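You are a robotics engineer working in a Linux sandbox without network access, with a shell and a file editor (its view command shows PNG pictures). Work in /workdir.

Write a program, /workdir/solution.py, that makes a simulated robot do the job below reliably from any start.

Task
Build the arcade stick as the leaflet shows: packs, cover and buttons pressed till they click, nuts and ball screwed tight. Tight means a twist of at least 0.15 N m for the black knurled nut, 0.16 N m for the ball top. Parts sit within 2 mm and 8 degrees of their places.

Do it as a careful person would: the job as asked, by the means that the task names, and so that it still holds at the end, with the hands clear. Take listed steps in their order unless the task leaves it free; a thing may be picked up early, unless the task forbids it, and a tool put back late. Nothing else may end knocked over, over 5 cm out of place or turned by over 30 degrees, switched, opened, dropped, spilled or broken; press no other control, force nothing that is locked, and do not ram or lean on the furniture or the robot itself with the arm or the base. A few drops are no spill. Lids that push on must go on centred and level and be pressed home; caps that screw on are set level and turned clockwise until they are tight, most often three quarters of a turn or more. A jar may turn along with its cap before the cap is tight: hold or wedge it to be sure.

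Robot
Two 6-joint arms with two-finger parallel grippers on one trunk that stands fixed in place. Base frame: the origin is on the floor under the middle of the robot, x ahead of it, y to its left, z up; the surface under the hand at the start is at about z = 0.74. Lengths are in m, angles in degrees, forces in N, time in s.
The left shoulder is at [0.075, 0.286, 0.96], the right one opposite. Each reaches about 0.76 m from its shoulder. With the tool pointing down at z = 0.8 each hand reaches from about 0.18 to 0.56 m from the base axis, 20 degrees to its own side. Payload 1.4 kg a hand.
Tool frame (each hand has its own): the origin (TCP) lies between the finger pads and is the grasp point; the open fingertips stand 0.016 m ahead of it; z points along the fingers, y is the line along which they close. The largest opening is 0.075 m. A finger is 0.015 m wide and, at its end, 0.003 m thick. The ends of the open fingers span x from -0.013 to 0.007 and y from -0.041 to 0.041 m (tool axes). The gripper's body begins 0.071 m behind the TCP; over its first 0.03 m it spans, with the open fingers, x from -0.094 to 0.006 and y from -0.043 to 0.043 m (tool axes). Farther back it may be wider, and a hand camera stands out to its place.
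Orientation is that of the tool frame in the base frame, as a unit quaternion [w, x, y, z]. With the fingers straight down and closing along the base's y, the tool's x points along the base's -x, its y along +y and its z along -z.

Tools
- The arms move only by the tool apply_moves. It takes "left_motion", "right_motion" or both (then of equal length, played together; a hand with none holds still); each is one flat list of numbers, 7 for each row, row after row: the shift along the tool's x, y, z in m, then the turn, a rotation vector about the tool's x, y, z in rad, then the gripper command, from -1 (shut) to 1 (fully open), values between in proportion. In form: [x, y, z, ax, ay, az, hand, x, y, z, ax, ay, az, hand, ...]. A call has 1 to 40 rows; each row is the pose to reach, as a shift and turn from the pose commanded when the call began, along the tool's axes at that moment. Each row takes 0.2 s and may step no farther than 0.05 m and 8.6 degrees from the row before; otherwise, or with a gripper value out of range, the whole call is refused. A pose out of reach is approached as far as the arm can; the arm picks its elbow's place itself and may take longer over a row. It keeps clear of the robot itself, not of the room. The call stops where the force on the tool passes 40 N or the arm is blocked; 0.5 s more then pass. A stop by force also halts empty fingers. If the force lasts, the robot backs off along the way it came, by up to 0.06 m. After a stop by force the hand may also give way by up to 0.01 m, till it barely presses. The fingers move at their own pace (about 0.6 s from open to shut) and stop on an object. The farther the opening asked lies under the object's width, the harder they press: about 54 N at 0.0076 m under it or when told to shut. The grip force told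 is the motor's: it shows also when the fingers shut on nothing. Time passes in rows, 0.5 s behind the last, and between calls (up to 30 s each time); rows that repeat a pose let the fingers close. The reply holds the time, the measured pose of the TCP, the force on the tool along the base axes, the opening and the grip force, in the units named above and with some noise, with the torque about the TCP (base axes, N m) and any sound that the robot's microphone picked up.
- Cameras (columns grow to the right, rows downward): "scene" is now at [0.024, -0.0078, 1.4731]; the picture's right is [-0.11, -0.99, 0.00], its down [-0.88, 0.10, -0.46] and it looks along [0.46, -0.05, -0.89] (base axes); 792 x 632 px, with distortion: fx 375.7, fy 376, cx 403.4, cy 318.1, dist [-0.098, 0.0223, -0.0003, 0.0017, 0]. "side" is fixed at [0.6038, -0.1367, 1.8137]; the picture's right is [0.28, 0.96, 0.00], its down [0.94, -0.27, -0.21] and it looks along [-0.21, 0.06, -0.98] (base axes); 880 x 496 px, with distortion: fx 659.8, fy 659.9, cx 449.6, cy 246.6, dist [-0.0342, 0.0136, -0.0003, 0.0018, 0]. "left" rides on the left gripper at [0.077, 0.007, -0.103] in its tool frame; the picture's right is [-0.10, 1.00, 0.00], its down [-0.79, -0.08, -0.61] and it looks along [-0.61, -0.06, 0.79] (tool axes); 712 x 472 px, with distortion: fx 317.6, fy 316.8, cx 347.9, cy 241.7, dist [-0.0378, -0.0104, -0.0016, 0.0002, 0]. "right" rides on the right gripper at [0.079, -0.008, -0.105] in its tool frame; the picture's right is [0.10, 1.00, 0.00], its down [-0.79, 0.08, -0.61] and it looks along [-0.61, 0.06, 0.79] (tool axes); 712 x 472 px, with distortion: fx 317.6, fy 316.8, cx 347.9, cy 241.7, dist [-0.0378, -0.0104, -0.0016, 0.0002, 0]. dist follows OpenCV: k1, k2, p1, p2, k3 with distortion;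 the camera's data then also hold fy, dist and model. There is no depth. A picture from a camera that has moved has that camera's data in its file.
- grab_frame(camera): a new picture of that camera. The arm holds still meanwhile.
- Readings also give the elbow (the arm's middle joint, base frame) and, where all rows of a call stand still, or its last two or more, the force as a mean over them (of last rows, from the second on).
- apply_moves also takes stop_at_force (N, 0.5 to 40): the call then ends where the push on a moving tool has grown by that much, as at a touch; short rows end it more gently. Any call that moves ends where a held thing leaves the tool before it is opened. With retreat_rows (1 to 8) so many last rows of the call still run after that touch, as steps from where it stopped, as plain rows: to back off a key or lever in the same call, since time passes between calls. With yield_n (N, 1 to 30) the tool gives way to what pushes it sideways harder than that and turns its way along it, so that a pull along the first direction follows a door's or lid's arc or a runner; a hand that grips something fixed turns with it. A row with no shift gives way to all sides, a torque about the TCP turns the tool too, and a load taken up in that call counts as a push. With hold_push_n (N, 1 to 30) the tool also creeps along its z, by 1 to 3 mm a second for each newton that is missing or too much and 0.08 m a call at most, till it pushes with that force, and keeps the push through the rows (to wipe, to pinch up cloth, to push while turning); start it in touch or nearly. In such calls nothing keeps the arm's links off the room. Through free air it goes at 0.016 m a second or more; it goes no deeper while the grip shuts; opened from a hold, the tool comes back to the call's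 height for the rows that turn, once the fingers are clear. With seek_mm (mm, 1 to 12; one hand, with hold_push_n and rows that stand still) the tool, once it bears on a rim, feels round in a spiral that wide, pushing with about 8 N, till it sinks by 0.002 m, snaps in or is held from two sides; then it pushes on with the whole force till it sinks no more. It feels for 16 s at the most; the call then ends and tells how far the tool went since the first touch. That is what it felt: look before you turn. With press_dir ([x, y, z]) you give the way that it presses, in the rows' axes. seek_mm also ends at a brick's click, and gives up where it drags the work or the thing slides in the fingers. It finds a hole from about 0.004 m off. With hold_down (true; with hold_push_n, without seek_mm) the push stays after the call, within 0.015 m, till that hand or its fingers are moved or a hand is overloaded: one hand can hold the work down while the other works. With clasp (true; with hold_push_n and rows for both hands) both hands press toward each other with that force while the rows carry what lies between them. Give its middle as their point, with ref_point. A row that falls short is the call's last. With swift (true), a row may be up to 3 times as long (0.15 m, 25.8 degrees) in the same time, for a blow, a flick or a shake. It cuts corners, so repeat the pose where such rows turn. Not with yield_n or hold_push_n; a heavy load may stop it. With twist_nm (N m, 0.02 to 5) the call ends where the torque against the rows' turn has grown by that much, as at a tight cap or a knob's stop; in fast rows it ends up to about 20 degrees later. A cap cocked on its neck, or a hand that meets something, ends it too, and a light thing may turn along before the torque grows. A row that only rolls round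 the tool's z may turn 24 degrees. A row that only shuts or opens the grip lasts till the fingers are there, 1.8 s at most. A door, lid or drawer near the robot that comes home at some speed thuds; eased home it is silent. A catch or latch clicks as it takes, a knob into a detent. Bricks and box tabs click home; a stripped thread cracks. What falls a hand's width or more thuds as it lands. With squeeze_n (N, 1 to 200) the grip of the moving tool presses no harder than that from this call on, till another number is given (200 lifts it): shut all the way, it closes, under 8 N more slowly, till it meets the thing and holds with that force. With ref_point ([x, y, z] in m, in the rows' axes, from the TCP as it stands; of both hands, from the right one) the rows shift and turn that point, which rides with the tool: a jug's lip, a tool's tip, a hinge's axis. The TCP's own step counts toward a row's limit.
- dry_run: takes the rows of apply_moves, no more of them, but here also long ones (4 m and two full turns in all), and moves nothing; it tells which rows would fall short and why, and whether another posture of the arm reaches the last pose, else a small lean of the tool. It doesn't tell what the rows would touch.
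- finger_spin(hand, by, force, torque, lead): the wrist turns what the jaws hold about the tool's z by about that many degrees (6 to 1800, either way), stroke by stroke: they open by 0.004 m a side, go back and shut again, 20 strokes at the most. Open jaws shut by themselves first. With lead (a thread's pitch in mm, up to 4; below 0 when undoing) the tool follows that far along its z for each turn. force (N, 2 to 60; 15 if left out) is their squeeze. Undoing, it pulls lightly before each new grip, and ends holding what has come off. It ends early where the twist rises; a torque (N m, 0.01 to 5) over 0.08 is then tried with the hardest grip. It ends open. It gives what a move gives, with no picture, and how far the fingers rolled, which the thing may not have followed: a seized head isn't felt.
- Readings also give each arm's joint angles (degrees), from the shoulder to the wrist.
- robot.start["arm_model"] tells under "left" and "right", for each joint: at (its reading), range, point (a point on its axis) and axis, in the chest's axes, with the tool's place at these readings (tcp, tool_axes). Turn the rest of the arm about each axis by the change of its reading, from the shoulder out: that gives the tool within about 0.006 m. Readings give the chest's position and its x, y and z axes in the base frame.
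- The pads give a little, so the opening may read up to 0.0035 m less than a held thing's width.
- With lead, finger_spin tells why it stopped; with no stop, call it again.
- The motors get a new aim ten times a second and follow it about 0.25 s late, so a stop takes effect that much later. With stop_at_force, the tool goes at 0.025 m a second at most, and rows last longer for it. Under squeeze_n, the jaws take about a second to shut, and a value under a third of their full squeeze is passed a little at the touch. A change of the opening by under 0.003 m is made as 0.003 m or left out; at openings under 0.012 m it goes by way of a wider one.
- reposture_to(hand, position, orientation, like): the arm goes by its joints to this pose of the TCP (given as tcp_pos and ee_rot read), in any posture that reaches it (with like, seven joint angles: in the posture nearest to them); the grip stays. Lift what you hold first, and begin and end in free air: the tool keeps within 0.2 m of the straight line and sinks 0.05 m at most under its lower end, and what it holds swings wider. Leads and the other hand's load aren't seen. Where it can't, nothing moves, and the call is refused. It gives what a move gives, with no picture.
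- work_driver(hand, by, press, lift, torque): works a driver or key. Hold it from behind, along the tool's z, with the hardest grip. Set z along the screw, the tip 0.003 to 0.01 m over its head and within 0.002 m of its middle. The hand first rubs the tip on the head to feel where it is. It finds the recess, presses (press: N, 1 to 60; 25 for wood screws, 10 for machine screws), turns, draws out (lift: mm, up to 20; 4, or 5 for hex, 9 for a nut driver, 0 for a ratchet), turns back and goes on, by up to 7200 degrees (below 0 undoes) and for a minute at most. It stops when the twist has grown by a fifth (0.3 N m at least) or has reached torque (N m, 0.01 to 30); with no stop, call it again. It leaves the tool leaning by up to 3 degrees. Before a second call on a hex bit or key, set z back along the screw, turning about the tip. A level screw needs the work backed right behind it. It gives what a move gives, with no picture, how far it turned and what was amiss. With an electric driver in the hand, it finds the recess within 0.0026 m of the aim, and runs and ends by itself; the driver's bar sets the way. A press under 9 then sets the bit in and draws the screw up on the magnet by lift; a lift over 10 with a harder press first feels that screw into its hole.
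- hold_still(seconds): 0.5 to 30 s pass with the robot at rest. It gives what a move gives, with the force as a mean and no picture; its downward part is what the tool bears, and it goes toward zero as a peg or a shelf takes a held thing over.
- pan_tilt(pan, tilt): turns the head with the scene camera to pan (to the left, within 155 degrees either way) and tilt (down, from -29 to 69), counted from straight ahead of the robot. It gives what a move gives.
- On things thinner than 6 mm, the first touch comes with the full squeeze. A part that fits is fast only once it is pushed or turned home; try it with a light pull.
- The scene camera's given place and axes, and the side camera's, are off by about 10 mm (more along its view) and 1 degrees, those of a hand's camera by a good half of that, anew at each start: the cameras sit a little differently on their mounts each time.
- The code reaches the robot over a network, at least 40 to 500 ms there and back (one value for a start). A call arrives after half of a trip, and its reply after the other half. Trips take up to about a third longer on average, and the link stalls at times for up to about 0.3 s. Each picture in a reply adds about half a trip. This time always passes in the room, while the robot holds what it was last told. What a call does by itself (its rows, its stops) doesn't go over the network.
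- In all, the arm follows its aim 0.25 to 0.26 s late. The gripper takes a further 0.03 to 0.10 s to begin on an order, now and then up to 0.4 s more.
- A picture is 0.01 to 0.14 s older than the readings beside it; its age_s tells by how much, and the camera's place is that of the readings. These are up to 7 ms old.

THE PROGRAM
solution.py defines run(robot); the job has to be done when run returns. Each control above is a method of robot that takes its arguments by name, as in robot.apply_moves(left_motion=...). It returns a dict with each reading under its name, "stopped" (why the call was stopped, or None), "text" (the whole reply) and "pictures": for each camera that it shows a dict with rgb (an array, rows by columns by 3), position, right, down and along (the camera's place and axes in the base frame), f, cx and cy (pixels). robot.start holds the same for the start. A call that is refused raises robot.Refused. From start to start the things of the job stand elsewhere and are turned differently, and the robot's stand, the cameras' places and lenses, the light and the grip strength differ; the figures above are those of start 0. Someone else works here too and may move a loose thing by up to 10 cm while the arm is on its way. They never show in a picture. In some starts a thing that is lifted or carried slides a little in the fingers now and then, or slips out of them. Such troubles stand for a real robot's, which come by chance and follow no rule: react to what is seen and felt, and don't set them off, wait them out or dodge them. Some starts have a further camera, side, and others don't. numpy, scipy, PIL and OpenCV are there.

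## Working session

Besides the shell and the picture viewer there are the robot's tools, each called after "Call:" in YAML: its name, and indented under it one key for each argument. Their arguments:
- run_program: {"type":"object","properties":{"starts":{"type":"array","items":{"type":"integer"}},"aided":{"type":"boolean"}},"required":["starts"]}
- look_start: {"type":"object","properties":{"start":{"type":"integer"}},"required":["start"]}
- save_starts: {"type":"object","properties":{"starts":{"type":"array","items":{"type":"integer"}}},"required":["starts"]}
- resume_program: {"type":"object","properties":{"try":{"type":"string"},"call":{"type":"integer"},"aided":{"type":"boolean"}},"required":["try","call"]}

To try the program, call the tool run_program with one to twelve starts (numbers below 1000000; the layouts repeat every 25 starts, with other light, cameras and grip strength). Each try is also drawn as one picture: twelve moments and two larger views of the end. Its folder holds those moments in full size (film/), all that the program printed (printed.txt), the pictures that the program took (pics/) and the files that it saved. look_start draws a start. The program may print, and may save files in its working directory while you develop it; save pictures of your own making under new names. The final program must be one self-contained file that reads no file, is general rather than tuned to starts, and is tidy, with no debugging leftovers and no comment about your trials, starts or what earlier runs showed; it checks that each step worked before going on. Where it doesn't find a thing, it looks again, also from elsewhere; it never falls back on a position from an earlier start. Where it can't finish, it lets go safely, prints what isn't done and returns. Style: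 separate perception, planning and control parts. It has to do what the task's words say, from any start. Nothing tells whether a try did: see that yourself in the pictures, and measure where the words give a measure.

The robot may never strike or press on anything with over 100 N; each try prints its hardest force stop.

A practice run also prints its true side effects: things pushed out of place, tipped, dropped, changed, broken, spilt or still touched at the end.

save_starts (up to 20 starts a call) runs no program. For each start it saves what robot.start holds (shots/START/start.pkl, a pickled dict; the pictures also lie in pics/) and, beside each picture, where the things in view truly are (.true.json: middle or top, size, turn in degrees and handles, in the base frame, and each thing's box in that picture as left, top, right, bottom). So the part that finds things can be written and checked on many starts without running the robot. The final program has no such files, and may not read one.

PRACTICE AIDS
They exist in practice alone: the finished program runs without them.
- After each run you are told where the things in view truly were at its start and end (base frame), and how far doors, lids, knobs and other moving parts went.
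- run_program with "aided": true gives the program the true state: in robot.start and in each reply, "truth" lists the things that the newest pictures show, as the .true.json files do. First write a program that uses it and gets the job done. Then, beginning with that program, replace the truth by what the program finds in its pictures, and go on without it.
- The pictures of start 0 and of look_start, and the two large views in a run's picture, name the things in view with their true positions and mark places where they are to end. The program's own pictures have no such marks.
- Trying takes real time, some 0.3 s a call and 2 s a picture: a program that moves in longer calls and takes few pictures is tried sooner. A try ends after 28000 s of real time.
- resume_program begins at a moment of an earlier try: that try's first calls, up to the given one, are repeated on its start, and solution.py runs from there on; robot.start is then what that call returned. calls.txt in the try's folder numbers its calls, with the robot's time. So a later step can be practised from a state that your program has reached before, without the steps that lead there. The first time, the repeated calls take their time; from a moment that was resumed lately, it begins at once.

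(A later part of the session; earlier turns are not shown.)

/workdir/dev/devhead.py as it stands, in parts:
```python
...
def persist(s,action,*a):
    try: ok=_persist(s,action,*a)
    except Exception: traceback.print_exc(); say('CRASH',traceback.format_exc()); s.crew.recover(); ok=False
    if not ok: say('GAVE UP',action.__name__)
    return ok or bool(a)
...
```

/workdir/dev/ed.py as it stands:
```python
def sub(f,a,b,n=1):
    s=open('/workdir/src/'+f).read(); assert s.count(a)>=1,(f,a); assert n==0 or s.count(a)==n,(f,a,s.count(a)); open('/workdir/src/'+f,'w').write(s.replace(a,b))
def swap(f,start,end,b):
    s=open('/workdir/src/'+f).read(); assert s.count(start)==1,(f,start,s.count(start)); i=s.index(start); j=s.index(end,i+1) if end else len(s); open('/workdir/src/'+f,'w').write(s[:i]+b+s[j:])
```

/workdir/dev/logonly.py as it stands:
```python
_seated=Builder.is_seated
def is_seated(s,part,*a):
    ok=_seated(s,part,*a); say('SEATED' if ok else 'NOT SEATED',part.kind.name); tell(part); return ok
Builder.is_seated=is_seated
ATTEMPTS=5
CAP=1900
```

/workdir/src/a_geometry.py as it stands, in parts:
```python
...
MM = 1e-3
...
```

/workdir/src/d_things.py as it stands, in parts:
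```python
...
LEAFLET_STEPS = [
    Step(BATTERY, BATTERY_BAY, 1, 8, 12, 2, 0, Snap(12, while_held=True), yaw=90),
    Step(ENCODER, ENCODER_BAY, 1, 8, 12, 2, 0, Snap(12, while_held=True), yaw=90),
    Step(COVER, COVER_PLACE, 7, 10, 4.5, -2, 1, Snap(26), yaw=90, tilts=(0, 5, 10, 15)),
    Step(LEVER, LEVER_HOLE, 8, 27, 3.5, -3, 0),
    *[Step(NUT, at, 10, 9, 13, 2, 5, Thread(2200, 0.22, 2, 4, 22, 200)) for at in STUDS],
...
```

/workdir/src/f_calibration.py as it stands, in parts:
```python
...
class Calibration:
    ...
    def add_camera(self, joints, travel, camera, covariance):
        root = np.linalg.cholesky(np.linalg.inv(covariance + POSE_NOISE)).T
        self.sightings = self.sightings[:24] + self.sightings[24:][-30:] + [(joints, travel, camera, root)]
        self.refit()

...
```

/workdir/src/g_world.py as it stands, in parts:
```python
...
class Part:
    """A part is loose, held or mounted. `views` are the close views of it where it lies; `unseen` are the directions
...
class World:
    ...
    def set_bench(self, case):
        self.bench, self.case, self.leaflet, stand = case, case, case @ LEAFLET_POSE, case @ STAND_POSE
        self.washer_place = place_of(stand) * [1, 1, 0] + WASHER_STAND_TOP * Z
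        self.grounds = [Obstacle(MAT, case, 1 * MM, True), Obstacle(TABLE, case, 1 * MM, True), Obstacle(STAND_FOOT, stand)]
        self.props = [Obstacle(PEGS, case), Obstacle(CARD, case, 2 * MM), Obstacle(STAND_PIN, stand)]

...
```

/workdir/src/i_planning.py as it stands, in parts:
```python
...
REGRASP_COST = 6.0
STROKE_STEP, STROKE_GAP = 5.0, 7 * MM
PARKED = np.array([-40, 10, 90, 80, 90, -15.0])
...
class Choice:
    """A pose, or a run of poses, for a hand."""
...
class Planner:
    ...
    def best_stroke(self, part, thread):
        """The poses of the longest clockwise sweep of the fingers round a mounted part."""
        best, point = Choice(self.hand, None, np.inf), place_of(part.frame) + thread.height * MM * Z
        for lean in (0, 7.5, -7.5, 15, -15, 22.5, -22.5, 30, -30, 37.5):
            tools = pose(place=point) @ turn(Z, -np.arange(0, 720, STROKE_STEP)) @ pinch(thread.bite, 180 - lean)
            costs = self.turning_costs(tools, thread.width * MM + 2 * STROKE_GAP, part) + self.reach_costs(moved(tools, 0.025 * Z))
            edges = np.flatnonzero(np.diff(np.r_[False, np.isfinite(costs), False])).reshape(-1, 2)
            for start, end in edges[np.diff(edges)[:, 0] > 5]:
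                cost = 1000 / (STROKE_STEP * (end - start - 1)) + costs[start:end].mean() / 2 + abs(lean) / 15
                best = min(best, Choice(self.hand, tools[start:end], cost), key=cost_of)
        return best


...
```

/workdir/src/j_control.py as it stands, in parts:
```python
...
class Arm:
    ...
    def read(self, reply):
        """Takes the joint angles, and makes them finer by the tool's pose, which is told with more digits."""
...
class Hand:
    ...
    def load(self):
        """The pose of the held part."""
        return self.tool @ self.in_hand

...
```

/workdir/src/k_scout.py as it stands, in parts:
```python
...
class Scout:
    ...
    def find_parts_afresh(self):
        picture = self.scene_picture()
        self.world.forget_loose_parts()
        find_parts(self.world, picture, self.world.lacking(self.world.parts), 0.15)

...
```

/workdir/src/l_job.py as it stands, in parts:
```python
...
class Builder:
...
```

```bash
cd /workdir; ls runs/014_start351; grep -n "=====\|screw" runs/014_start351/say.txt | head -40; sed -n 1,12p runs/014_start351/calls.txt | cut -c1-200; awk '$1>=128 && $1<=175' runs/014_start351/say.txt | cut -c1-220; cat dev/t_plan.py dev/p2.sh
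```

```text
calls.txt
film
film.png
log.pkl
pics
printed.txt
say.txt
solution.py
2:31 41s ===== 0 battery pack cpu 6
19:51 79s ===== 1 encoder cpu 10
35:68 107s ===== 2 bay cover cpu 12
55:89 153s ===== 3 lever unit cpu 15
71:106 187s ===== 4 knurled nut cpu 16
96:144 280s screw left sweep 230.0 lean 0
110:161 373s ===== 4 knurled nut cpu 19
111:161 373s screw left sweep 230.0 lean 0
116:170 398s ===== 4 knurled nut cpu 19
117:170 398s screw left sweep 230.0 lean 0
120:177 412s ===== 4 knurled nut cpu 20
121:177 412s screw left sweep 230.0 lean 0
125:184 427s ===== 5 knurled nut cpu 20
140:203 458s screw left sweep 230.0 lean 8
160:235 574s ===== 6 shaft sleeve cpu 23
193:277 668s ===== 6 shaft sleeve cpu 27
212:300 718s ===== 7 dust washer cpu 32
228:317 751s ===== 8 ball top cpu 33
244:340 801s screw left sweep 240.0 lean 0
256:355 892s ===== 8 ball top cpu 35
257:355 892s screw left sweep 240.0 lean 0
260:362 908s ===== 8 ball top cpu 35
261:362 908s screw left sweep 240.0 lean 0
264:369 924s ===== 8 ball top cpu 36
265:369 924s screw left sweep 240.0 lean 0
269:376 942s ===== 9 white button cpu 36
298:412 1016s ===== 10 orange button cpu 40
346:475 1156s ===== 10 orange button cpu 45
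362:498 1207s ===== 11 white button cpu 47
396:543 1291s ===== 12 red button cpu 52
413:564 1329s ===== 13 yellow button cpu 54
439:601 1405s ===== 14 green button cpu 58
454:620 1441s ===== 15 blue button cpu 60
480:659 1519s ===== 16 green button cpu 64
495:678 1556s ===== 17 blue button cpu 66
513:702 1604s ===== 18 red button cpu 68
528:722 1646s ===== 19 yellow button cpu 69
1 1.1 s reposture_to
2 2.4 s apply_moves
3 3.1 s reposture_to
4 5.2 s apply_moves
5 6.4 s pan_tilt
6 6.5 s grab_frame
7 13.9 s apply_moves
8 14.0 s grab_frame
9 15.8 s apply_moves
10 15.8 s grab_frame
11 18.4 s apply_moves
12 18.5 s grab_frame
128 238s pull 10.395251688163464 [-0.9, 0.1, -2.2]
129 238s hover cost 0.1 lean 8
131 242s held knurled nut evidence 1.36 (1.36) support 0.72 53 [ 0.14  0.05 -0.3   0.04  0.78  0.  ]
132 248s lowered to 2.0 [ 0.23 -0.93  5.82 -0.21 -0.01 -0.13] [3.0, -1.2, 2.2]
134 253s pull 10.490824929914266 [-0.4, -0.5, -1.7]
135 254s hover cost 0.1 lean 7
137 261s held knurled nut evidence 1.20 (1.20) support 0.65 53 [-0.01 -0.03  0.05 -0.01  0.96 -0.  ]
138 266s lowered to 2.0 [ 1.41  0.4   1.9   0.16 -0.25  0.08] [2.7, 0.5, 3.0]
141 277s pull 1.1416153483354563 [2.7, 0.1, -10.6]
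144 280s screw left sweep 230.0 lean 0
148 294s stroke lag [-0.2  -0.86  0.33 -0.35 -0.09 -0.85] work 0.42 [-0.06, 0.17, 0.01] [1.8, 0.0, 2.3] 0.0207 [-0.01 -0.99  0.43]
149 303s stroke lag [-0.18 -0.71  0.3  -0.63  0.25 -0.55] work 0.33 [-0.04, -0.02, 0.05] [-0.8, -0.4, 0.8] 0.0204 [-0.82 -1.32  0.96]
150 311s stroke lag [-0.01 -0.72  0.13 -0.33  0.28 -0.14] work 0.21 [0.13, 0.36, 0.04] [3.5, -0.9, 0.3] 0.0207 [-0.14 -0.65  0.34]
151 320s stroke lag [-0.09 -0.79  0.28 -0.58  0.5  -0.46] work 0.33 [0.08, 0.38, 0.07] [4.6, -1.3, 0.5] 0.0207 [-0.92 -1.53  0.31]
152 329s stroke lag [-0.09 -0.94  0.43 -0.6   0.09 -0.63] work 0.43 [-0.15, -0.14, 0.06] [-0.9, 0.5, 0.2] 0.0204 [-0.12 -0.52  0.27]
153 338s stroke lag [-0.01 -0.99  0.47 -0.72  0.29 -0.36] work 0.40 [-0.12, -0.16, 0.08] [0.3, -0.7, -0.4] 0.0207 [-0.33 -0.54 -0.02]
154 346s stroke lag [-0.19 -0.95  0.5  -0.74  0.08 -0.62] work 0.45 [-0.15, 0.04, 0.05] [3.7, -0.7, -0.8] 0.0207 [-0.4  -1.02  0.46]
155 355s stroke lag [-0.31 -0.62  0.02 -0.3   0.19 -0.28] work 0.19 [-0.07, 0.12, 0.06] [-0.4, -1.0, -0.7] 0.0204 [-1.01 -2.    0.53]
156 355s   truth [([0.415, 0.202, 0.808], -175.0, 0)]
157 363s stroke lag [-0.05 -0.99  0.54 -0.41  0.72 -2.1 ] work 0.73 [0.13, 0.21, 0.27] [5.2, -1.6, -0.5] 0.0207 [-0.3  -1.74  0.01]
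158 363s   truth [([0.415, 0.202, 0.808], 22.0, 0)]
159 371s    >> apply_moves stopped in row 34 (left hand): the held thing left the tool; the commanded pose is now the measured one 
159 371s MISHAP the left arm was stopped: stopped in row 34 (left hand): the held thing left the tool; the commanded pose is now the measured one
161 373s ===== 4 knurled nut cpu 19
161 373s screw left sweep 230.0 lean 0
166 387s stroke lag [ 0.   -0.66  0.31 -0.31  0.31 -2.35] work 0.64 [-0.09, -0.01, 0.3] [-1.0, -0.9, -0.3] 0.0207 [-0.73 -0.84  1.07]
167 387s   truth [([0.415, 0.202, 0.808], 20.0, 0)]
168 395s    >> apply_moves stopped in row 33 (left hand): the held thing left the tool; the commanded pose is now the measured one 
168 395s MISHAP the left arm was stopped: stopped in row 33 (left hand): the held thing left the tool; the commanded pose is now the measured one
170 398s ===== 4 knurled nut cpu 19
170 398s screw left sweep 230.0 lean 0
175 410s    >> apply_moves stopped in row 17 (left hand): the held thing left the tool; the commanded pose is now the measured one 
175 410s MISHAP the left arm was stopped: stopped in row 17 (left hand): the held thing left the tool; the commanded pose is now the measured one
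exec(open('dev/lib.py').read()); exec(open('src/i_planning.py').read())
IDS=sum([pickle.load(open('dev/id%d.pkl'%i,'rb')) for i in (0,1)],[])
def truth_world(s,rng):
    T=TR[s]; w=[t for t in T if 'washer' in t['name']][0]['centre']; W=World(); C=shift(w[0]+.065,w[1]-.255,CASE_TOP); W.set_bench(C); W.leaflet=W.leaflet@shift(y=.012*(s in(8,19,23)))
    for t in T:
        k=kind_of(t['name']); yaw=t['yaw']+{BATTERY:180,ENCODER:180,LEVER:90}.get(k,0); fr=turn(Z,yaw); c=np.array(t['centre'])
        if t['tilt']>70 or k is BALL: fr=turn(Z,rng.uniform(0,360))@turn(Y,t['tilt'])
        elif t['tilt']>3:
            l=W.on_bench(c); d=np.r_[l[:2]-MAT_AREA[0],MAT_AREA[1]-l[:2]]; out=np.array([-X,-Y,X,Y])[d.argmin()]; fr=turn(np.cross(Z,out),t['tilt'])@fr
        for o in IDS:
            if o['s']==s and o['centre']==t['centre'] and o['ok'] and o['kind']==k.name and not (k is BALL and t['tilt']<50): fr=W.case@o['frame']; c=place_of(fr)
        W.parts.append(Part(k,pose(fr[:3,:3],c)))
    return W
if __name__=='__main__':
  for s in (list(range(25)) if len(sys.argv)<4 else list(map(int,sys.argv[3:])))[int(sys.argv[1])::int(sys.argv[2])]:
    rng=np.random.default_rng(s); W=truth_world(s,rng); PL={h:Planner(W,Calibration(h,shift(.078,0,-.104))) for h in SIDES}; t0=time.time(); out=[]
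    for p in PL.values(): p.calibration.terms[6:]=0; p.calibration.terms[18]=rng.normal()*.012
    for st in LEAFLET_STEPS:
        ps=[p for p in W.parts if p.kind is st.kind and p.state=='loose']
        if not ps: W.parts.append(Part(st.kind,W.case@st.seat,'mounted')); continue
        p=ps[0]; txt=st.kind.name.split()[-1 if st.kind in (NUT,SLEEVE,WASHER,COVER) else 0][:3]+':'; plain=True
        if min(pl.viewpoint(place_of(p.frame),PARKED,.17,28,but=p).cost for pl in PL.values())>6: txt+='BADVIEW '; plain=False
        for n in range(6):
            R=Route(W,PL,p,st); g=R.grasp()
            if g is not None and (g.skew or g.opening-g.width<.009): txt+='tight%d '%g.skew; plain=False; p.frame=about(place_of(p.frame),turn(Z,g.skew))@p.frame
            if g is None: txt+='NOGRASP(seat %s)'%[round(float(c.min()),1) for c in R.seat_costs.values()]; plain=False; break
            G=inverse(p.frame)@g.tool; d=seat=R.to_seat(g.hand,G,g.width)
            if seat.cost>REGRASP_COST: d=min(seat,R.to_station(g.hand,G,g.width),key=cost_of)
            if not np.isfinite(d.cost): txt+='NODEST'; plain=False; break
            a,b=angle_between(axis_of(g.tool),-Z),angle_between(axis_of(d.tool),-Z); txt+=f"{g.hand[0].upper()}{a:.0f}>{b:.0f} "; plain&=n==0 and max(a,b)<25
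            p.frame=d.tool@inverse(G)
            if d is seat:
                if st.kind is COVER: txt+='off%.0f tilt%.0f '%(G[0,3]/MM,angle_between(axis_of(p.frame),Z)); plain=False
                break
            p.frame=moved(p.frame,-1.5*MM*Z)
        if st.kind is BALL and g is not None:
            c=PL[g.hand].showing_pose(inverse(G),PARKED,hand_spheres(.035)); o=[h for h in SIDES if h!=g.hand][0]; W.raised_hands[g.hand]=c.tool; p.state='held'; fr=c.tool@inverse(G)
            v=PL[o].viewpoint(place_of(fr),PARKED,.2,20,-axis_of(fr)); W.raised_hands.clear(); txt+='show z%.2f %.0f '%(c.tool[2,3],angle_between(place_of(v.tool@shift(.078,0,-.104))-place_of(fr),-axis_of(fr))); plain=False
        p.frame=W.case@st.seat; p.state='mounted'
        if isinstance(st.fastening,Thread):
            c=min((pl.best_stroke(p,st.fastening) for pl in PL.values()),key=cost_of); txt+='['+c.hand[0]+('%d@%.0f]'%((len(c.tool)-1)*5,angle_between(axis_of(c.tool[0]),-Z)) if c.tool is not None else 'NONE]'); plain&=c.tool is not None and len(c.tool)>40
        if isinstance(st.fastening,Snap) and not st.fastening.while_held:
            c=min((pl.pressing_pose(p,PARKED) for pl in PL.values()),key=cost_of); a=angle_between(axis_of(c.tool),-Z); txt+='p%.0f'%a+('' if np.isfinite(c.cost) else 'NONE'); plain&=a<25 and np.isfinite(c.cost)
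        if not plain and (len(sys.argv)>3 or 'NO' in txt or 'tight' in txt or 'BAD' in txt or txt.count('>')>2): out.append(txt)
    print(s,'%.0fs'%(time.time()-t0),' '.join(out),flush=True)
export OMP_NUM_THREADS=1 OPENBLAS_NUM_THREADS=1; s=$1; shift; (python3 $s 0 2 "$@" > /tmp/o0 2>&1 & python3 $s 1 2 "$@" > /tmp/o1 2>&1; wait); sort -s -n -k1,1 /tmp/o0 /tmp/o1
```

```bash
cd /workdir; cat > /tmp/e.py <<'EOF'
exec(open('dev/ed.py').read())
sub('i_planning.py','STROKE_STEP, STROKE_GAP = 5.0, 7 * MM','STROKE_STEP, LONGEST_STROKE, STROKE_GAP = 5.0, 170, 7 * MM')
sub('i_planning.py','''                best = min(best, Choice(self.hand, tools[start:end], cost), key=cost_of)
''','''                spare = max(0, int(end - start - LONGEST_STROKE / STROKE_STEP) // 2)
                best = min(best, Choice(self.hand, tools[start + spare:end - spare], cost), key=cost_of)
''')
sub('i_planning.py','The poses of the longest clockwise sweep of the fingers round a mounted part.','The poses of a clockwise sweep of the fingers round a mounted part, where there is most room for it.')
EOF
python3 /tmp/e.py
cat > dev/resume.py <<'EOF'
def restore(robot,name,call,steps):
    L=pickle.load(open('/workdir/runs/%s/log.pkl'%name,'rb')); now=robot.start
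    robot.start=pickle.load(open('/workdir/shots/%s/start.pkl'%name.split('start')[1],'rb')); B=Builder(robot); robot.start=now
    B.world.set_bench([l for l in L if l['tag']=='case'][0]['case'])
    for h in B.crew.hands.values():
        h.arm.read(now); h.arm.aim=h.arm.joints; h.arm.opening_aim=h.arm.opening
        for l in L:
            if l['tag']=='look' and l['call']<=call and l['hand']==h.name and l['seen']: h.calibration.add_camera(l['joints'],l['travel'],*l['seen'][:2])
    for st in LEAFLET_STEPS[:steps]:
        p=Part(st.kind,B.world.case@st.seat,'mounted',is_fast=not isinstance(st.fastening,Thread)); B.world.parts.append(p); B.mounted[st]=p
    return B
EOF
cat > /tmp/r1.py <<'EOF'
def main(robot):
    B=restore(robot,'014_start351',143,5)
    for st in LEAFLET_STEPS[4:9]:
        B.persist(B.carry_out,st)
        if st is LEAFLET_STEPS[4]: B.scout.find_parts_afresh()
CAP=1100
EOF
python3 dev/build.py dev/logonly.py dev/resume.py /tmp/r1.py; sed -n 138,146p runs/014_start351/calls.txt
(bash dev/p2.sh dev/t_plan.py > /tmp/plan.txt 2>&1 &)
```

```text
2542 lines
138 266.0 s apply_moves
139 274.6 s apply_moves
140 276.0 s apply_moves
141 276.9 s apply_moves
142 277.9 s apply_moves
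143 278.9 s apply_moves
144 280.3 s apply_moves
145 284.6 s apply_moves
146 284.7 s grab_frame
```

Call:
save_starts:
  starts: [351]

```text
shots/351: start.pkl, pics/000_scene.true.json, pics/000_right.true.json, pics/000_left.true.json, pics/000_side.true.json
```

Call:
resume_program:
  try: "014_start351"
  call: 144
  aided: true

```text
start 351: the program ran to its end; ended at 821 s after 251 calls; force stops 0; side effects: none; picture: runs/016_start351/film.png
truly, at the start (base frame, m): lever unit middle [0.445, 0.325, 0.782], turned -90.0 degrees; shaft sleeve middle [0.387, 0.47, 0.762], turned 24.0 degrees; dust washer middle [0.335, 0.365, 0.758], turned -90.0 degrees; battery pack middle [0.49, 0.437, 0.757], turned -67.0 degrees; encoder module middle [0.397, 0.42, 0.757], turned -90.0 degrees; bay cover middle [0.24, 0.344, 0.755], turned 84.0 degrees; black knurled nut middle [0.253, 0.159, 0.755], turned 8.0 degrees; black knurled nut middle [0.341, 0.319, 0.755], turned 83.0 degrees; ball top middle [0.246, 0.448, 0.765], turned -73.0 degrees; small white button middle [0.375, -0.229, 0.762], turned -137.0 degrees; small orange button middle [0.261, -0.24, 0.762], turned 95.0 degrees; small white button middle [0.441, -0.152, 0.762], turned 134.0 degrees; large red button middle [0.254, 0.052, 0.762], turned 18.0 degrees; large yellow button middle [0.454, -0.083, 0.762], turned 158.0 degrees; large green button middle [0.254, -0.028, 0.762], turned 153.0 degrees; large blue button middle [0.316, -0.235, 0.762], turned -15.0 degrees
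truly, at the end (base frame, m): lever unit middle [0.372, 0.203, 0.806], turned -90.0 degrees; shaft sleeve middle [0.372, 0.203, 0.815], turned 122.0 degrees; dust washer middle [0.372, 0.203, 0.802], turned 146.0 degrees; battery pack middle [0.463, 0.213, 0.799], turned -90.0 degrees; encoder module middle [0.463, 0.158, 0.799], turned -90.0 degrees; bay cover middle [0.463, 0.187, 0.805], turned -90.0 degrees; black knurled nut middle [0.331, 0.202, 0.808], turned -22.0 degrees; black knurled nut middle [0.415, 0.202, 0.808], turned 48.0 degrees; ball top middle [0.372, 0.203, 0.85], turned -66.0 degrees; small white button middle [0.375, -0.229, 0.762], turned -138.0 degrees; small orange button middle [0.261, -0.24, 0.762], turned 95.0 degrees; small white button middle [0.441, -0.152, 0.762], turned 134.0 degrees; large red button middle [0.254, 0.052, 0.762], turned 18.0 degrees; large yellow button middle [0.454, -0.083, 0.762], turned 158.0 degrees; large green button middle [0.254, -0.028, 0.762], turned 153.0 degrees; large blue button middle [0.316, -0.235, 0.762], turned -16.0 degrees
```

```bash
cd /workdir; cat /tmp/plan.txt; cut -c1-230 runs/016_start351/say.txt | grep -v "identify\|held \|at grasp\|seated "; cat runs/016_start351/printed.txt
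```

```text
0 16s 
1 5s 
2 9s 
3 8s 
4 9s 
5 5s 
6 9s 
7 5s 
8 6s 
9 24s nut:tight0 L28>30 L22>26 L27>15 [r165@15]
10 17s nut:tight-15 L24>22 L27>15 [r165@15]
11 12s bal:tight0 L42>42 show z0.87 11 [l165@0]
12 10s 
13 11s 
14 10s 
15 11s 
16 5s 
17 8s 
18 9s 
19 5s 
20 7s 
21 17s 
22 6s 
23 13s 
24 13s 
0 0s ===== 4 knurled nut cpu 1
0 0s screw left sweep 170.0 lean 0
8 296s stroke 170.0 True lag [ 0.13 -0.91  0.54 -0.58  0.16 -0.48] [0.2, 0.3, 0.04] [4.8, -2.8, -1.0] 0.0207 [-0.02  0.3   0.33] [ 0.47 -0.98  0.68]
11 305s stroke 170.0 True lag [ 0.28 -1.15  0.59 -0.69 -0.02 -0.64] [-0.08, 0.11, 0.01] [3.0, -1.4, 0.3] 0.0204 [-0.3  -1.13  0.03] [ 0.29  0.12 -0.24]
14 313s stroke 170.0 True lag [ 0.26 -0.93  0.31 -0.37 -0.13 -0.43] [0.17, 0.25, 0.04] [4.7, -1.2, 0.1] 0.0207 [ 0.1  -1.51  0.01] [ 0.39 -0.18 -0.08]
17 321s stroke 170.0 True lag [ 0.19 -1.13  0.53 -0.58 -0.36 -0.42] [0.01, 0.05, 0.02] [3.0, -1.6, 0.4] 0.0207 [ 0.01 -0.95  0.  ] [ 0.59 -0.18 -0.27]
20 330s stroke 170.0 True lag [ 0.32 -0.97  0.29 -0.41 -0.51 -0.36] [-0.01, 0.1, 0.05] [0.8, 0.0, -0.3] 0.0204 [-0.26 -2.18 -0.17] [ 0.5   0.9  -0.18]
23 338s stroke 170.0 True lag [ 0.39 -1.01  0.42 -0.56 -0.51 -0.23] [0.17, 0.3, 0.07] [4.8, -2.0, 0.3] 0.0207 [-0.64 -2.47  0.2 ] [0.68 1.03 0.01]
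26 346s stroke 170.0 True lag [ 0.51 -0.87  0.36 -0.59 -0.67 -0.24] [0.01, 0.31, 0.03] [3.7, -1.1, 0.9] 0.0207 [-0.68 -2.81  0.49] [0.73 1.9  0.65]
29 354s stroke 170.0 True lag [ 0.53 -0.92  0.42 -0.59 -0.44 -0.46] [0.03, -0.1, 0.05] [-0.6, 1.3, 0.0] 0.0204 [-0.21 -1.75  0.5 ] [0.54 1.23 0.37]
32 362s stroke 170.0 True lag [ 0.36 -1.17  0.9  -1.11 -0.39 -0.65] [-0.23, -0.09, 0.03] [-0.6, 0.3, 0.1] 0.0207 [-0.31 -1.25  1.05] [0.77 1.04 0.99]
35 370s stroke 170.0 True lag [ 0.43 -0.98  0.65 -0.87 -0.42 -0.34] [0.17, 0.18, 0.06] [3.7, -1.6, 0.1] 0.0207 [-0.32 -1.56  0.93] [0.85 1.03 1.06]
38 378s stroke 170.0 True lag [ 0.46 -0.96  0.41 -0.52 -0.44 -0.33] [0.1, 0.36, 0.04] [4.9, -2.2, -0.4] 0.0204 [-0.1  -1.53 -0.17] [0.75 1.12 0.15]
39 378s   truth [([0.415, 0.202, 0.808], 163.0, 0)]
42 387s    >> apply_moves stopped in row 9 (left hand): the torque grew by the amount asked; the commanded pose is now the measured one 
42 387s stroke 110.0 False lag [0. 0. 0. 0. 0. 0.] [-0.03, 0.29, 0.01] [-0.6, 1.6, -0.7] 0.0207 [-0.12 -1.36 -0.28] [-2.69 -0.74 -0.86]
43 387s   truth [([0.415, 0.202, 0.808], 51.0, 0)]
46 393s    >> apply_moves stopped in row 3 (left hand): the torque grew by the amount asked; the commanded pose is now the measured one 
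46 393s stroke 10.0 False lag [0. 0. 0. 0. 0. 0.] [-0.02, -0.21, -0.1] [2.8, 0.0, 0.7] 0.0204 [ 0.27 -0.12  1.05] [ 0.09 -2.28  0.8 ]
47 393s   truth [([0.415, 0.202, 0.808], 47.0, 0)]
54 400s SEATED knurled nut
54 400s   truth [([0.415, 0.202, 0.808], 48.0, 0)]
54 400s   done knurled nut fast True
57 403s case [395.47 109.19 814.58] support 0.74
57 403s ===== 5 knurled nut cpu 5
59 410s take knurled nut left cost 0.0 lean 3 width 0.022 skew 0
64 420s gripped 0.0204 51.6 0.022
66 421s hover cost 0.0 lean 0
70 430s lowered to 2.0 [-0.06 -1.48  4.29 -0.28 -0.15 -0.31] [1.1, 0.0, 3.0]
72 434s pull 0.8709823537215167 [3.4, -0.3, -13.3]
75 437s screw left sweep 170.0 lean 15
82 452s stroke 170.0 True lag [-0.31  0.65 -0.64  0.62 -0.61 -0.7 ] [0.04, 0.04, 0.04] [-1.6, -1.5, -0.4] 0.0207 [-0.22 -0.33  0.18] [-0.34 -0.43 -0.2 ]
85 461s stroke 170.0 True lag [-0.2   0.49 -0.57  0.45 -0.19 -0.36] [0.0, -0.19, 0.0] [-3.3, -0.6, 0.2] 0.0207 [ 0.29  0.86 -0.67] [-0.82 -0.59 -0.83]
88 470s stroke 170.0 True lag [-0.38  0.43 -0.54  0.61 -0.36 -0.73] [0.03, -0.23, 0.0] [-3.2, -0.2, -0.8] 0.0204 [ 0.17  1.12 -0.47] [-0.54 -1.04 -1.03]
91 478s stroke 170.0 True lag [-0.28  0.47 -0.49  0.49 -0.68 -0.32] [0.04, -0.07, 0.05] [0.6, 0.4, 1.2] 0.0207 [-0.09  0.08 -0.45] [ 0.16  0.21 -0.65]
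94 487s stroke 170.0 True lag [-0.27  0.59 -0.66  0.59 -0.63 -0.63] [0.09, 0.01, 0.06] [-1.1, -0.8, 1.0] 0.0207 [ 0.19 -0.09 -0.37] [-0.55  0.32 -0.75]
97 495s stroke 170.0 True lag [-0.17  0.4  -0.54  0.45 -0.51 -0.16] [0.03, -0.15, 0.05] [-3.3, -0.9, 0.1] 0.0204 [ 0.18  0.48 -0.65] [-0.34  0.39 -1.14]
100 504s stroke 170.0 True lag [-0.21  0.5  -0.7   0.65 -0.25 -0.27] [0.21, 0.04, 0.05] [-1.8, -1.3, 0.3] 0.0207 [ 0.57  0.58 -0.87] [-0.72 -0.49 -1.24]
103 513s stroke 170.0 True lag [-0.22  0.47 -0.48  0.35 -0.32 -0.24] [-0.03, -0.25, 0.05] [-3.8, 0.0, -0.2] 0.0207 [ 0.48  0.75 -0.36] [-0.53 -0.39 -0.63]
106 522s stroke 170.0 True lag [-0.35  0.68 -0.67  0.66 -0.41 -0.73] [0.02, -0.05, 0.03] [-3.2, -0.7, 0.5] 0.0204 [0.48 0.58 0.19] [-0.54 -0.74 -0.37]
109 530s stroke 170.0 True lag [-0.34  0.48 -0.64  0.68 -0.57 -0.63] [0.13, 0.12, 0.09] [-0.8, -0.5, 0.5] 0.0207 [ 0.27  0.56 -0.73] [-0.44 -0.25 -1.16]
112 539s stroke 170.0 True lag [-0.32  0.5  -0.55  0.56 -0.62 -0.47] [0.01, -0.23, 0.07] [-4.3, 0.7, 0.1] 0.0207 [ 0.18  0.38 -0.26] [-0.14 -0.06 -0.77]
113 539s   truth [([0.331, 0.202, 0.808], -137.0, 0)]
116 548s stroke 170.0 True lag [-0.2   0.51 -0.77  0.75 -0.45 -0.46] [0.15, -0.05, 0.05] [-4.0, -0.9, 1.0] 0.0204 [ 0.17  0.38 -1.03] [-0.73  0.21 -1.46]
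117 548s   truth [([0.331, 0.202, 0.808], 54.0, 0)]
120 555s    >> apply_moves stopped in row 6 (left hand): the torque grew by the amount asked; the commanded pose is now the measured one 
120 555s stroke 70.0 False lag [0. 0. 0. 0. 0. 0.] [0.08, -0.06, -0.06] [-0.5, 0.3, -2.0] 0.0204 [ 0.2   0.47 -0.57] [-4.22 -2.8  -0.41]
121 555s   truth [([0.331, 0.202, 0.808], -21.0, 0)]
124 560s    >> apply_moves stopped in row 3 (left hand): the torque grew by the amount asked; the commanded pose is now the measured one 
124 560s stroke 5.0 False lag [0. 0. 0. 0. 0. 0.] [0.0, 0.11, -0.02] [-0.2, 1.8, 0.9] 0.0204 [-0.4  -0.35 -0.72] [-4.25 -7.34 -0.7 ]
125 560s   truth [([0.331, 0.202, 0.808], -22.0, 0)]
132 566s SEATED knurled nut
132 566s   truth [([0.331, 0.202, 0.808], -22.0, 0)]
132 566s   done knurled nut fast True
132 566s ===== 6 shaft sleeve cpu 9
136 573s take shaft sleeve left cost 1.6 lean 0 width 0.014 skew 0
141 582s gripped 0.0126 50.8 0.014
143 584s hover cost 1.5 lean 0
147 594s lowered to 32.7 [-0.15 -1.44 32.02 -0.13 -0.08  0.03] [0.5, -0.4, 0.0]
148 599s lowered to 21.3 [-0.79 -0.64 20.42 -0.21  0.19 -0.21] [1.3, -1.0, 0.4]
149 604s lowered to 10.0 [-0.51 -1.04  9.3  -0.3   0.08 -0.17] [0.8, 0.1, 0.8]
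153 608s SEATED shaft sleeve
153 608s   truth [([0.372, 0.202, 0.815], 110.0, 0)]
153 608s   done shaft sleeve fast False
153 608s ===== 7 dust washer cpu 12
155 610s take dust washer left cost 1.2 lean 1 width 0.038 skew 0
160 619s gripped 0.0366 51.0 0.038
162 620s hover cost 1.8 lean 0
166 631s lowered to 24.3 [-0.1  -1.97 23.15  0.01 -0.02 -0.4 ] [0.2, -0.4, 0.8]
167 636s lowered to 15.7 [ 0.41 -0.66 14.4   0.11  0.23 -0.17] [1.1, -0.1, -0.3]
168 641s lowered to 7.0 [-0.99 -0.34  6.39  0.14  0.09 -0.37] [2.4, -1.1, -0.2]
172 645s SEATED dust washer
172 645s   truth [([0.371, 0.203, 0.802], 146.0, 0)]
172 645s   done dust washer fast False
172 645s ===== 8 ball top cpu 13
174 647s bore False -0.00 shown 999 turned 0 tilt 0 [-0.01  0.    0.03]
176 650s bore False -0.00 shown 999 turned 0 tilt 0 [ 0.27 -0.38  0.63]
176 650s take ball top left cost 0.0 lean 0 width 0.035 skew 0
179 653s bore False -0.00 shown 1002 turned 0 tilt 0 [ 0.15 -0.95  0.22]
181 659s gripped 0.0329 50.9 0.035
187 669s bore True 1.66 shown 998 turned 1 tilt 75 [-0.2  -0.08  0.27]
188 672s hover cost 0.0 lean 1
192 683s lowered to 2.0 [-0.67 -0.98  6.17 -0.01 -0.17 -0.24] [-0.3, 1.1, 5.0]
195 694s pull 1.1001901964480254 [1.1, 0.2, -10.3]
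198 698s screw left sweep 170.0 lean 0
205 712s stroke 170.0 True lag [ 0.23 -1.07  0.47 -0.6  -0.53 -0.86] [0.03, -0.21, 0.06] [2.2, -1.2, -0.2] 0.0333 [-0.77  0.54  0.09] [-0.06  0.61 -0.2 ]
208 721s stroke 170.0 True lag [ 0.37 -0.92  0.24 -0.51 -0.77 -0.67] [0.12, 0.1, 0.07] [3.2, -0.5, -0.3] 0.0329 [-1.3  -0.79  0.29] [0.15 2.31 0.09]
211 729s stroke 170.0 True lag [ 0.59 -0.91  0.34 -0.65 -0.66 -0.18] [0.1, 0.21, 0.05] [3.9, -1.4, 0.1] 0.0337 [-1.51 -0.71  0.79] [0.33 2.06 0.19]
214 738s stroke 170.0 True lag [ 0.47 -0.81  0.27 -0.53 -0.8  -0.56] [0.16, 0.23, 0.09] [2.7, -2.9, 0.8] 0.0329 [-1.22 -0.4   0.55] [0.52 2.28 0.67]
217 747s stroke 170.0 True lag [ 0.52 -0.98  0.59 -0.9  -0.57 -0.61] [0.04, -0.04, 0.06] [2.3, -1.8, 0.1] 0.0329 [-1.12 -0.13  0.83] [0.13 1.39 0.71]
220 756s stroke 170.0 True lag [ 0.36 -0.96  0.38 -0.67 -0.72 -0.88] [0.07, 0.19, 0.03] [3.7, -0.2, 0.3] 0.0337 [-1.21 -0.13  0.35] [0.05 2.03 0.38]
223 765s stroke 170.0 True lag [ 0.4  -1.03  0.38 -0.62 -1.31 -0.77] [0.09, 0.15, 0.08] [4.1, -0.5, -0.1] 0.0329 [-1.61 -1.1   0.34] [0.53 2.81 0.2 ]
226 774s stroke 170.0 True lag [ 0.54 -0.98  0.46 -0.8  -0.93 -0.43] [0.13, 0.16, 0.03] [2.9, -1.4, 0.3] 0.0333 [-1.38 -0.81  0.87] [0.41 2.56 0.52]
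229 782s stroke 170.0 True lag [ 0.55 -1.03  0.54 -0.84 -0.61 -0.7 ] [0.02, -0.05, 0.09] [1.6, 0.1, 0.1] 0.0337 [-1.22 -0.4   0.54] [0.04 1.7  0.32]
232 792s stroke 170.0 True lag [ 0.49 -1.05  0.57 -0.92 -0.78 -0.74] [0.0, 0.05, 0.09] [2.6, -0.8, 0.1] 0.0329 [-1.32 -0.79  0.73] [0.22 2.49 0.63]
235 801s stroke 170.0 True lag [ 0.45 -0.85  0.25 -0.54 -0.98 -0.47] [0.16, 0.34, 0.04] [3.9, -1.4, -0.3] 0.0337 [-1.2  -0.61  0.44] [0.33 2.2  0.38]
236 801s   truth [([0.372, 0.203, 0.85], 10.0, 0)]
239 809s    >> apply_moves stopped in row 7 (left hand): the torque grew by the amount asked; the commanded pose is now the measured one 
239 809s stroke 80.0 False lag [0. 0. 0. 0. 0. 0.] [-0.22, 0.05, -0.22] [0.2, 0.9, 0.5] 0.0329 [-1.21 -1.01  1.52] [-6.26 -0.96  1.36]
240 809s   truth [([0.372, 0.203, 0.85], -61.0, 0)]
243 815s    >> apply_moves stopped in row 3 (left hand): the torque grew by the amount asked; the commanded pose is now the measured one 
243 815s stroke 10.0 False lag [0. 0. 0. 0. 0. 0.] [-0.15, -0.26, -0.15] [1.7, -0.3, 1.2] 0.0333 [-0.25  0.82  1.01] [-2.54 -4.71  0.57]
244 815s   truth [([0.372, 0.203, 0.85], -66.0, 0)]
251 821s SEATED ball top
251 821s   truth [([0.372, 0.203, 0.85], -66.0, 0)]
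251 821s   done ball top fast True
251 821s END cpu 17
```

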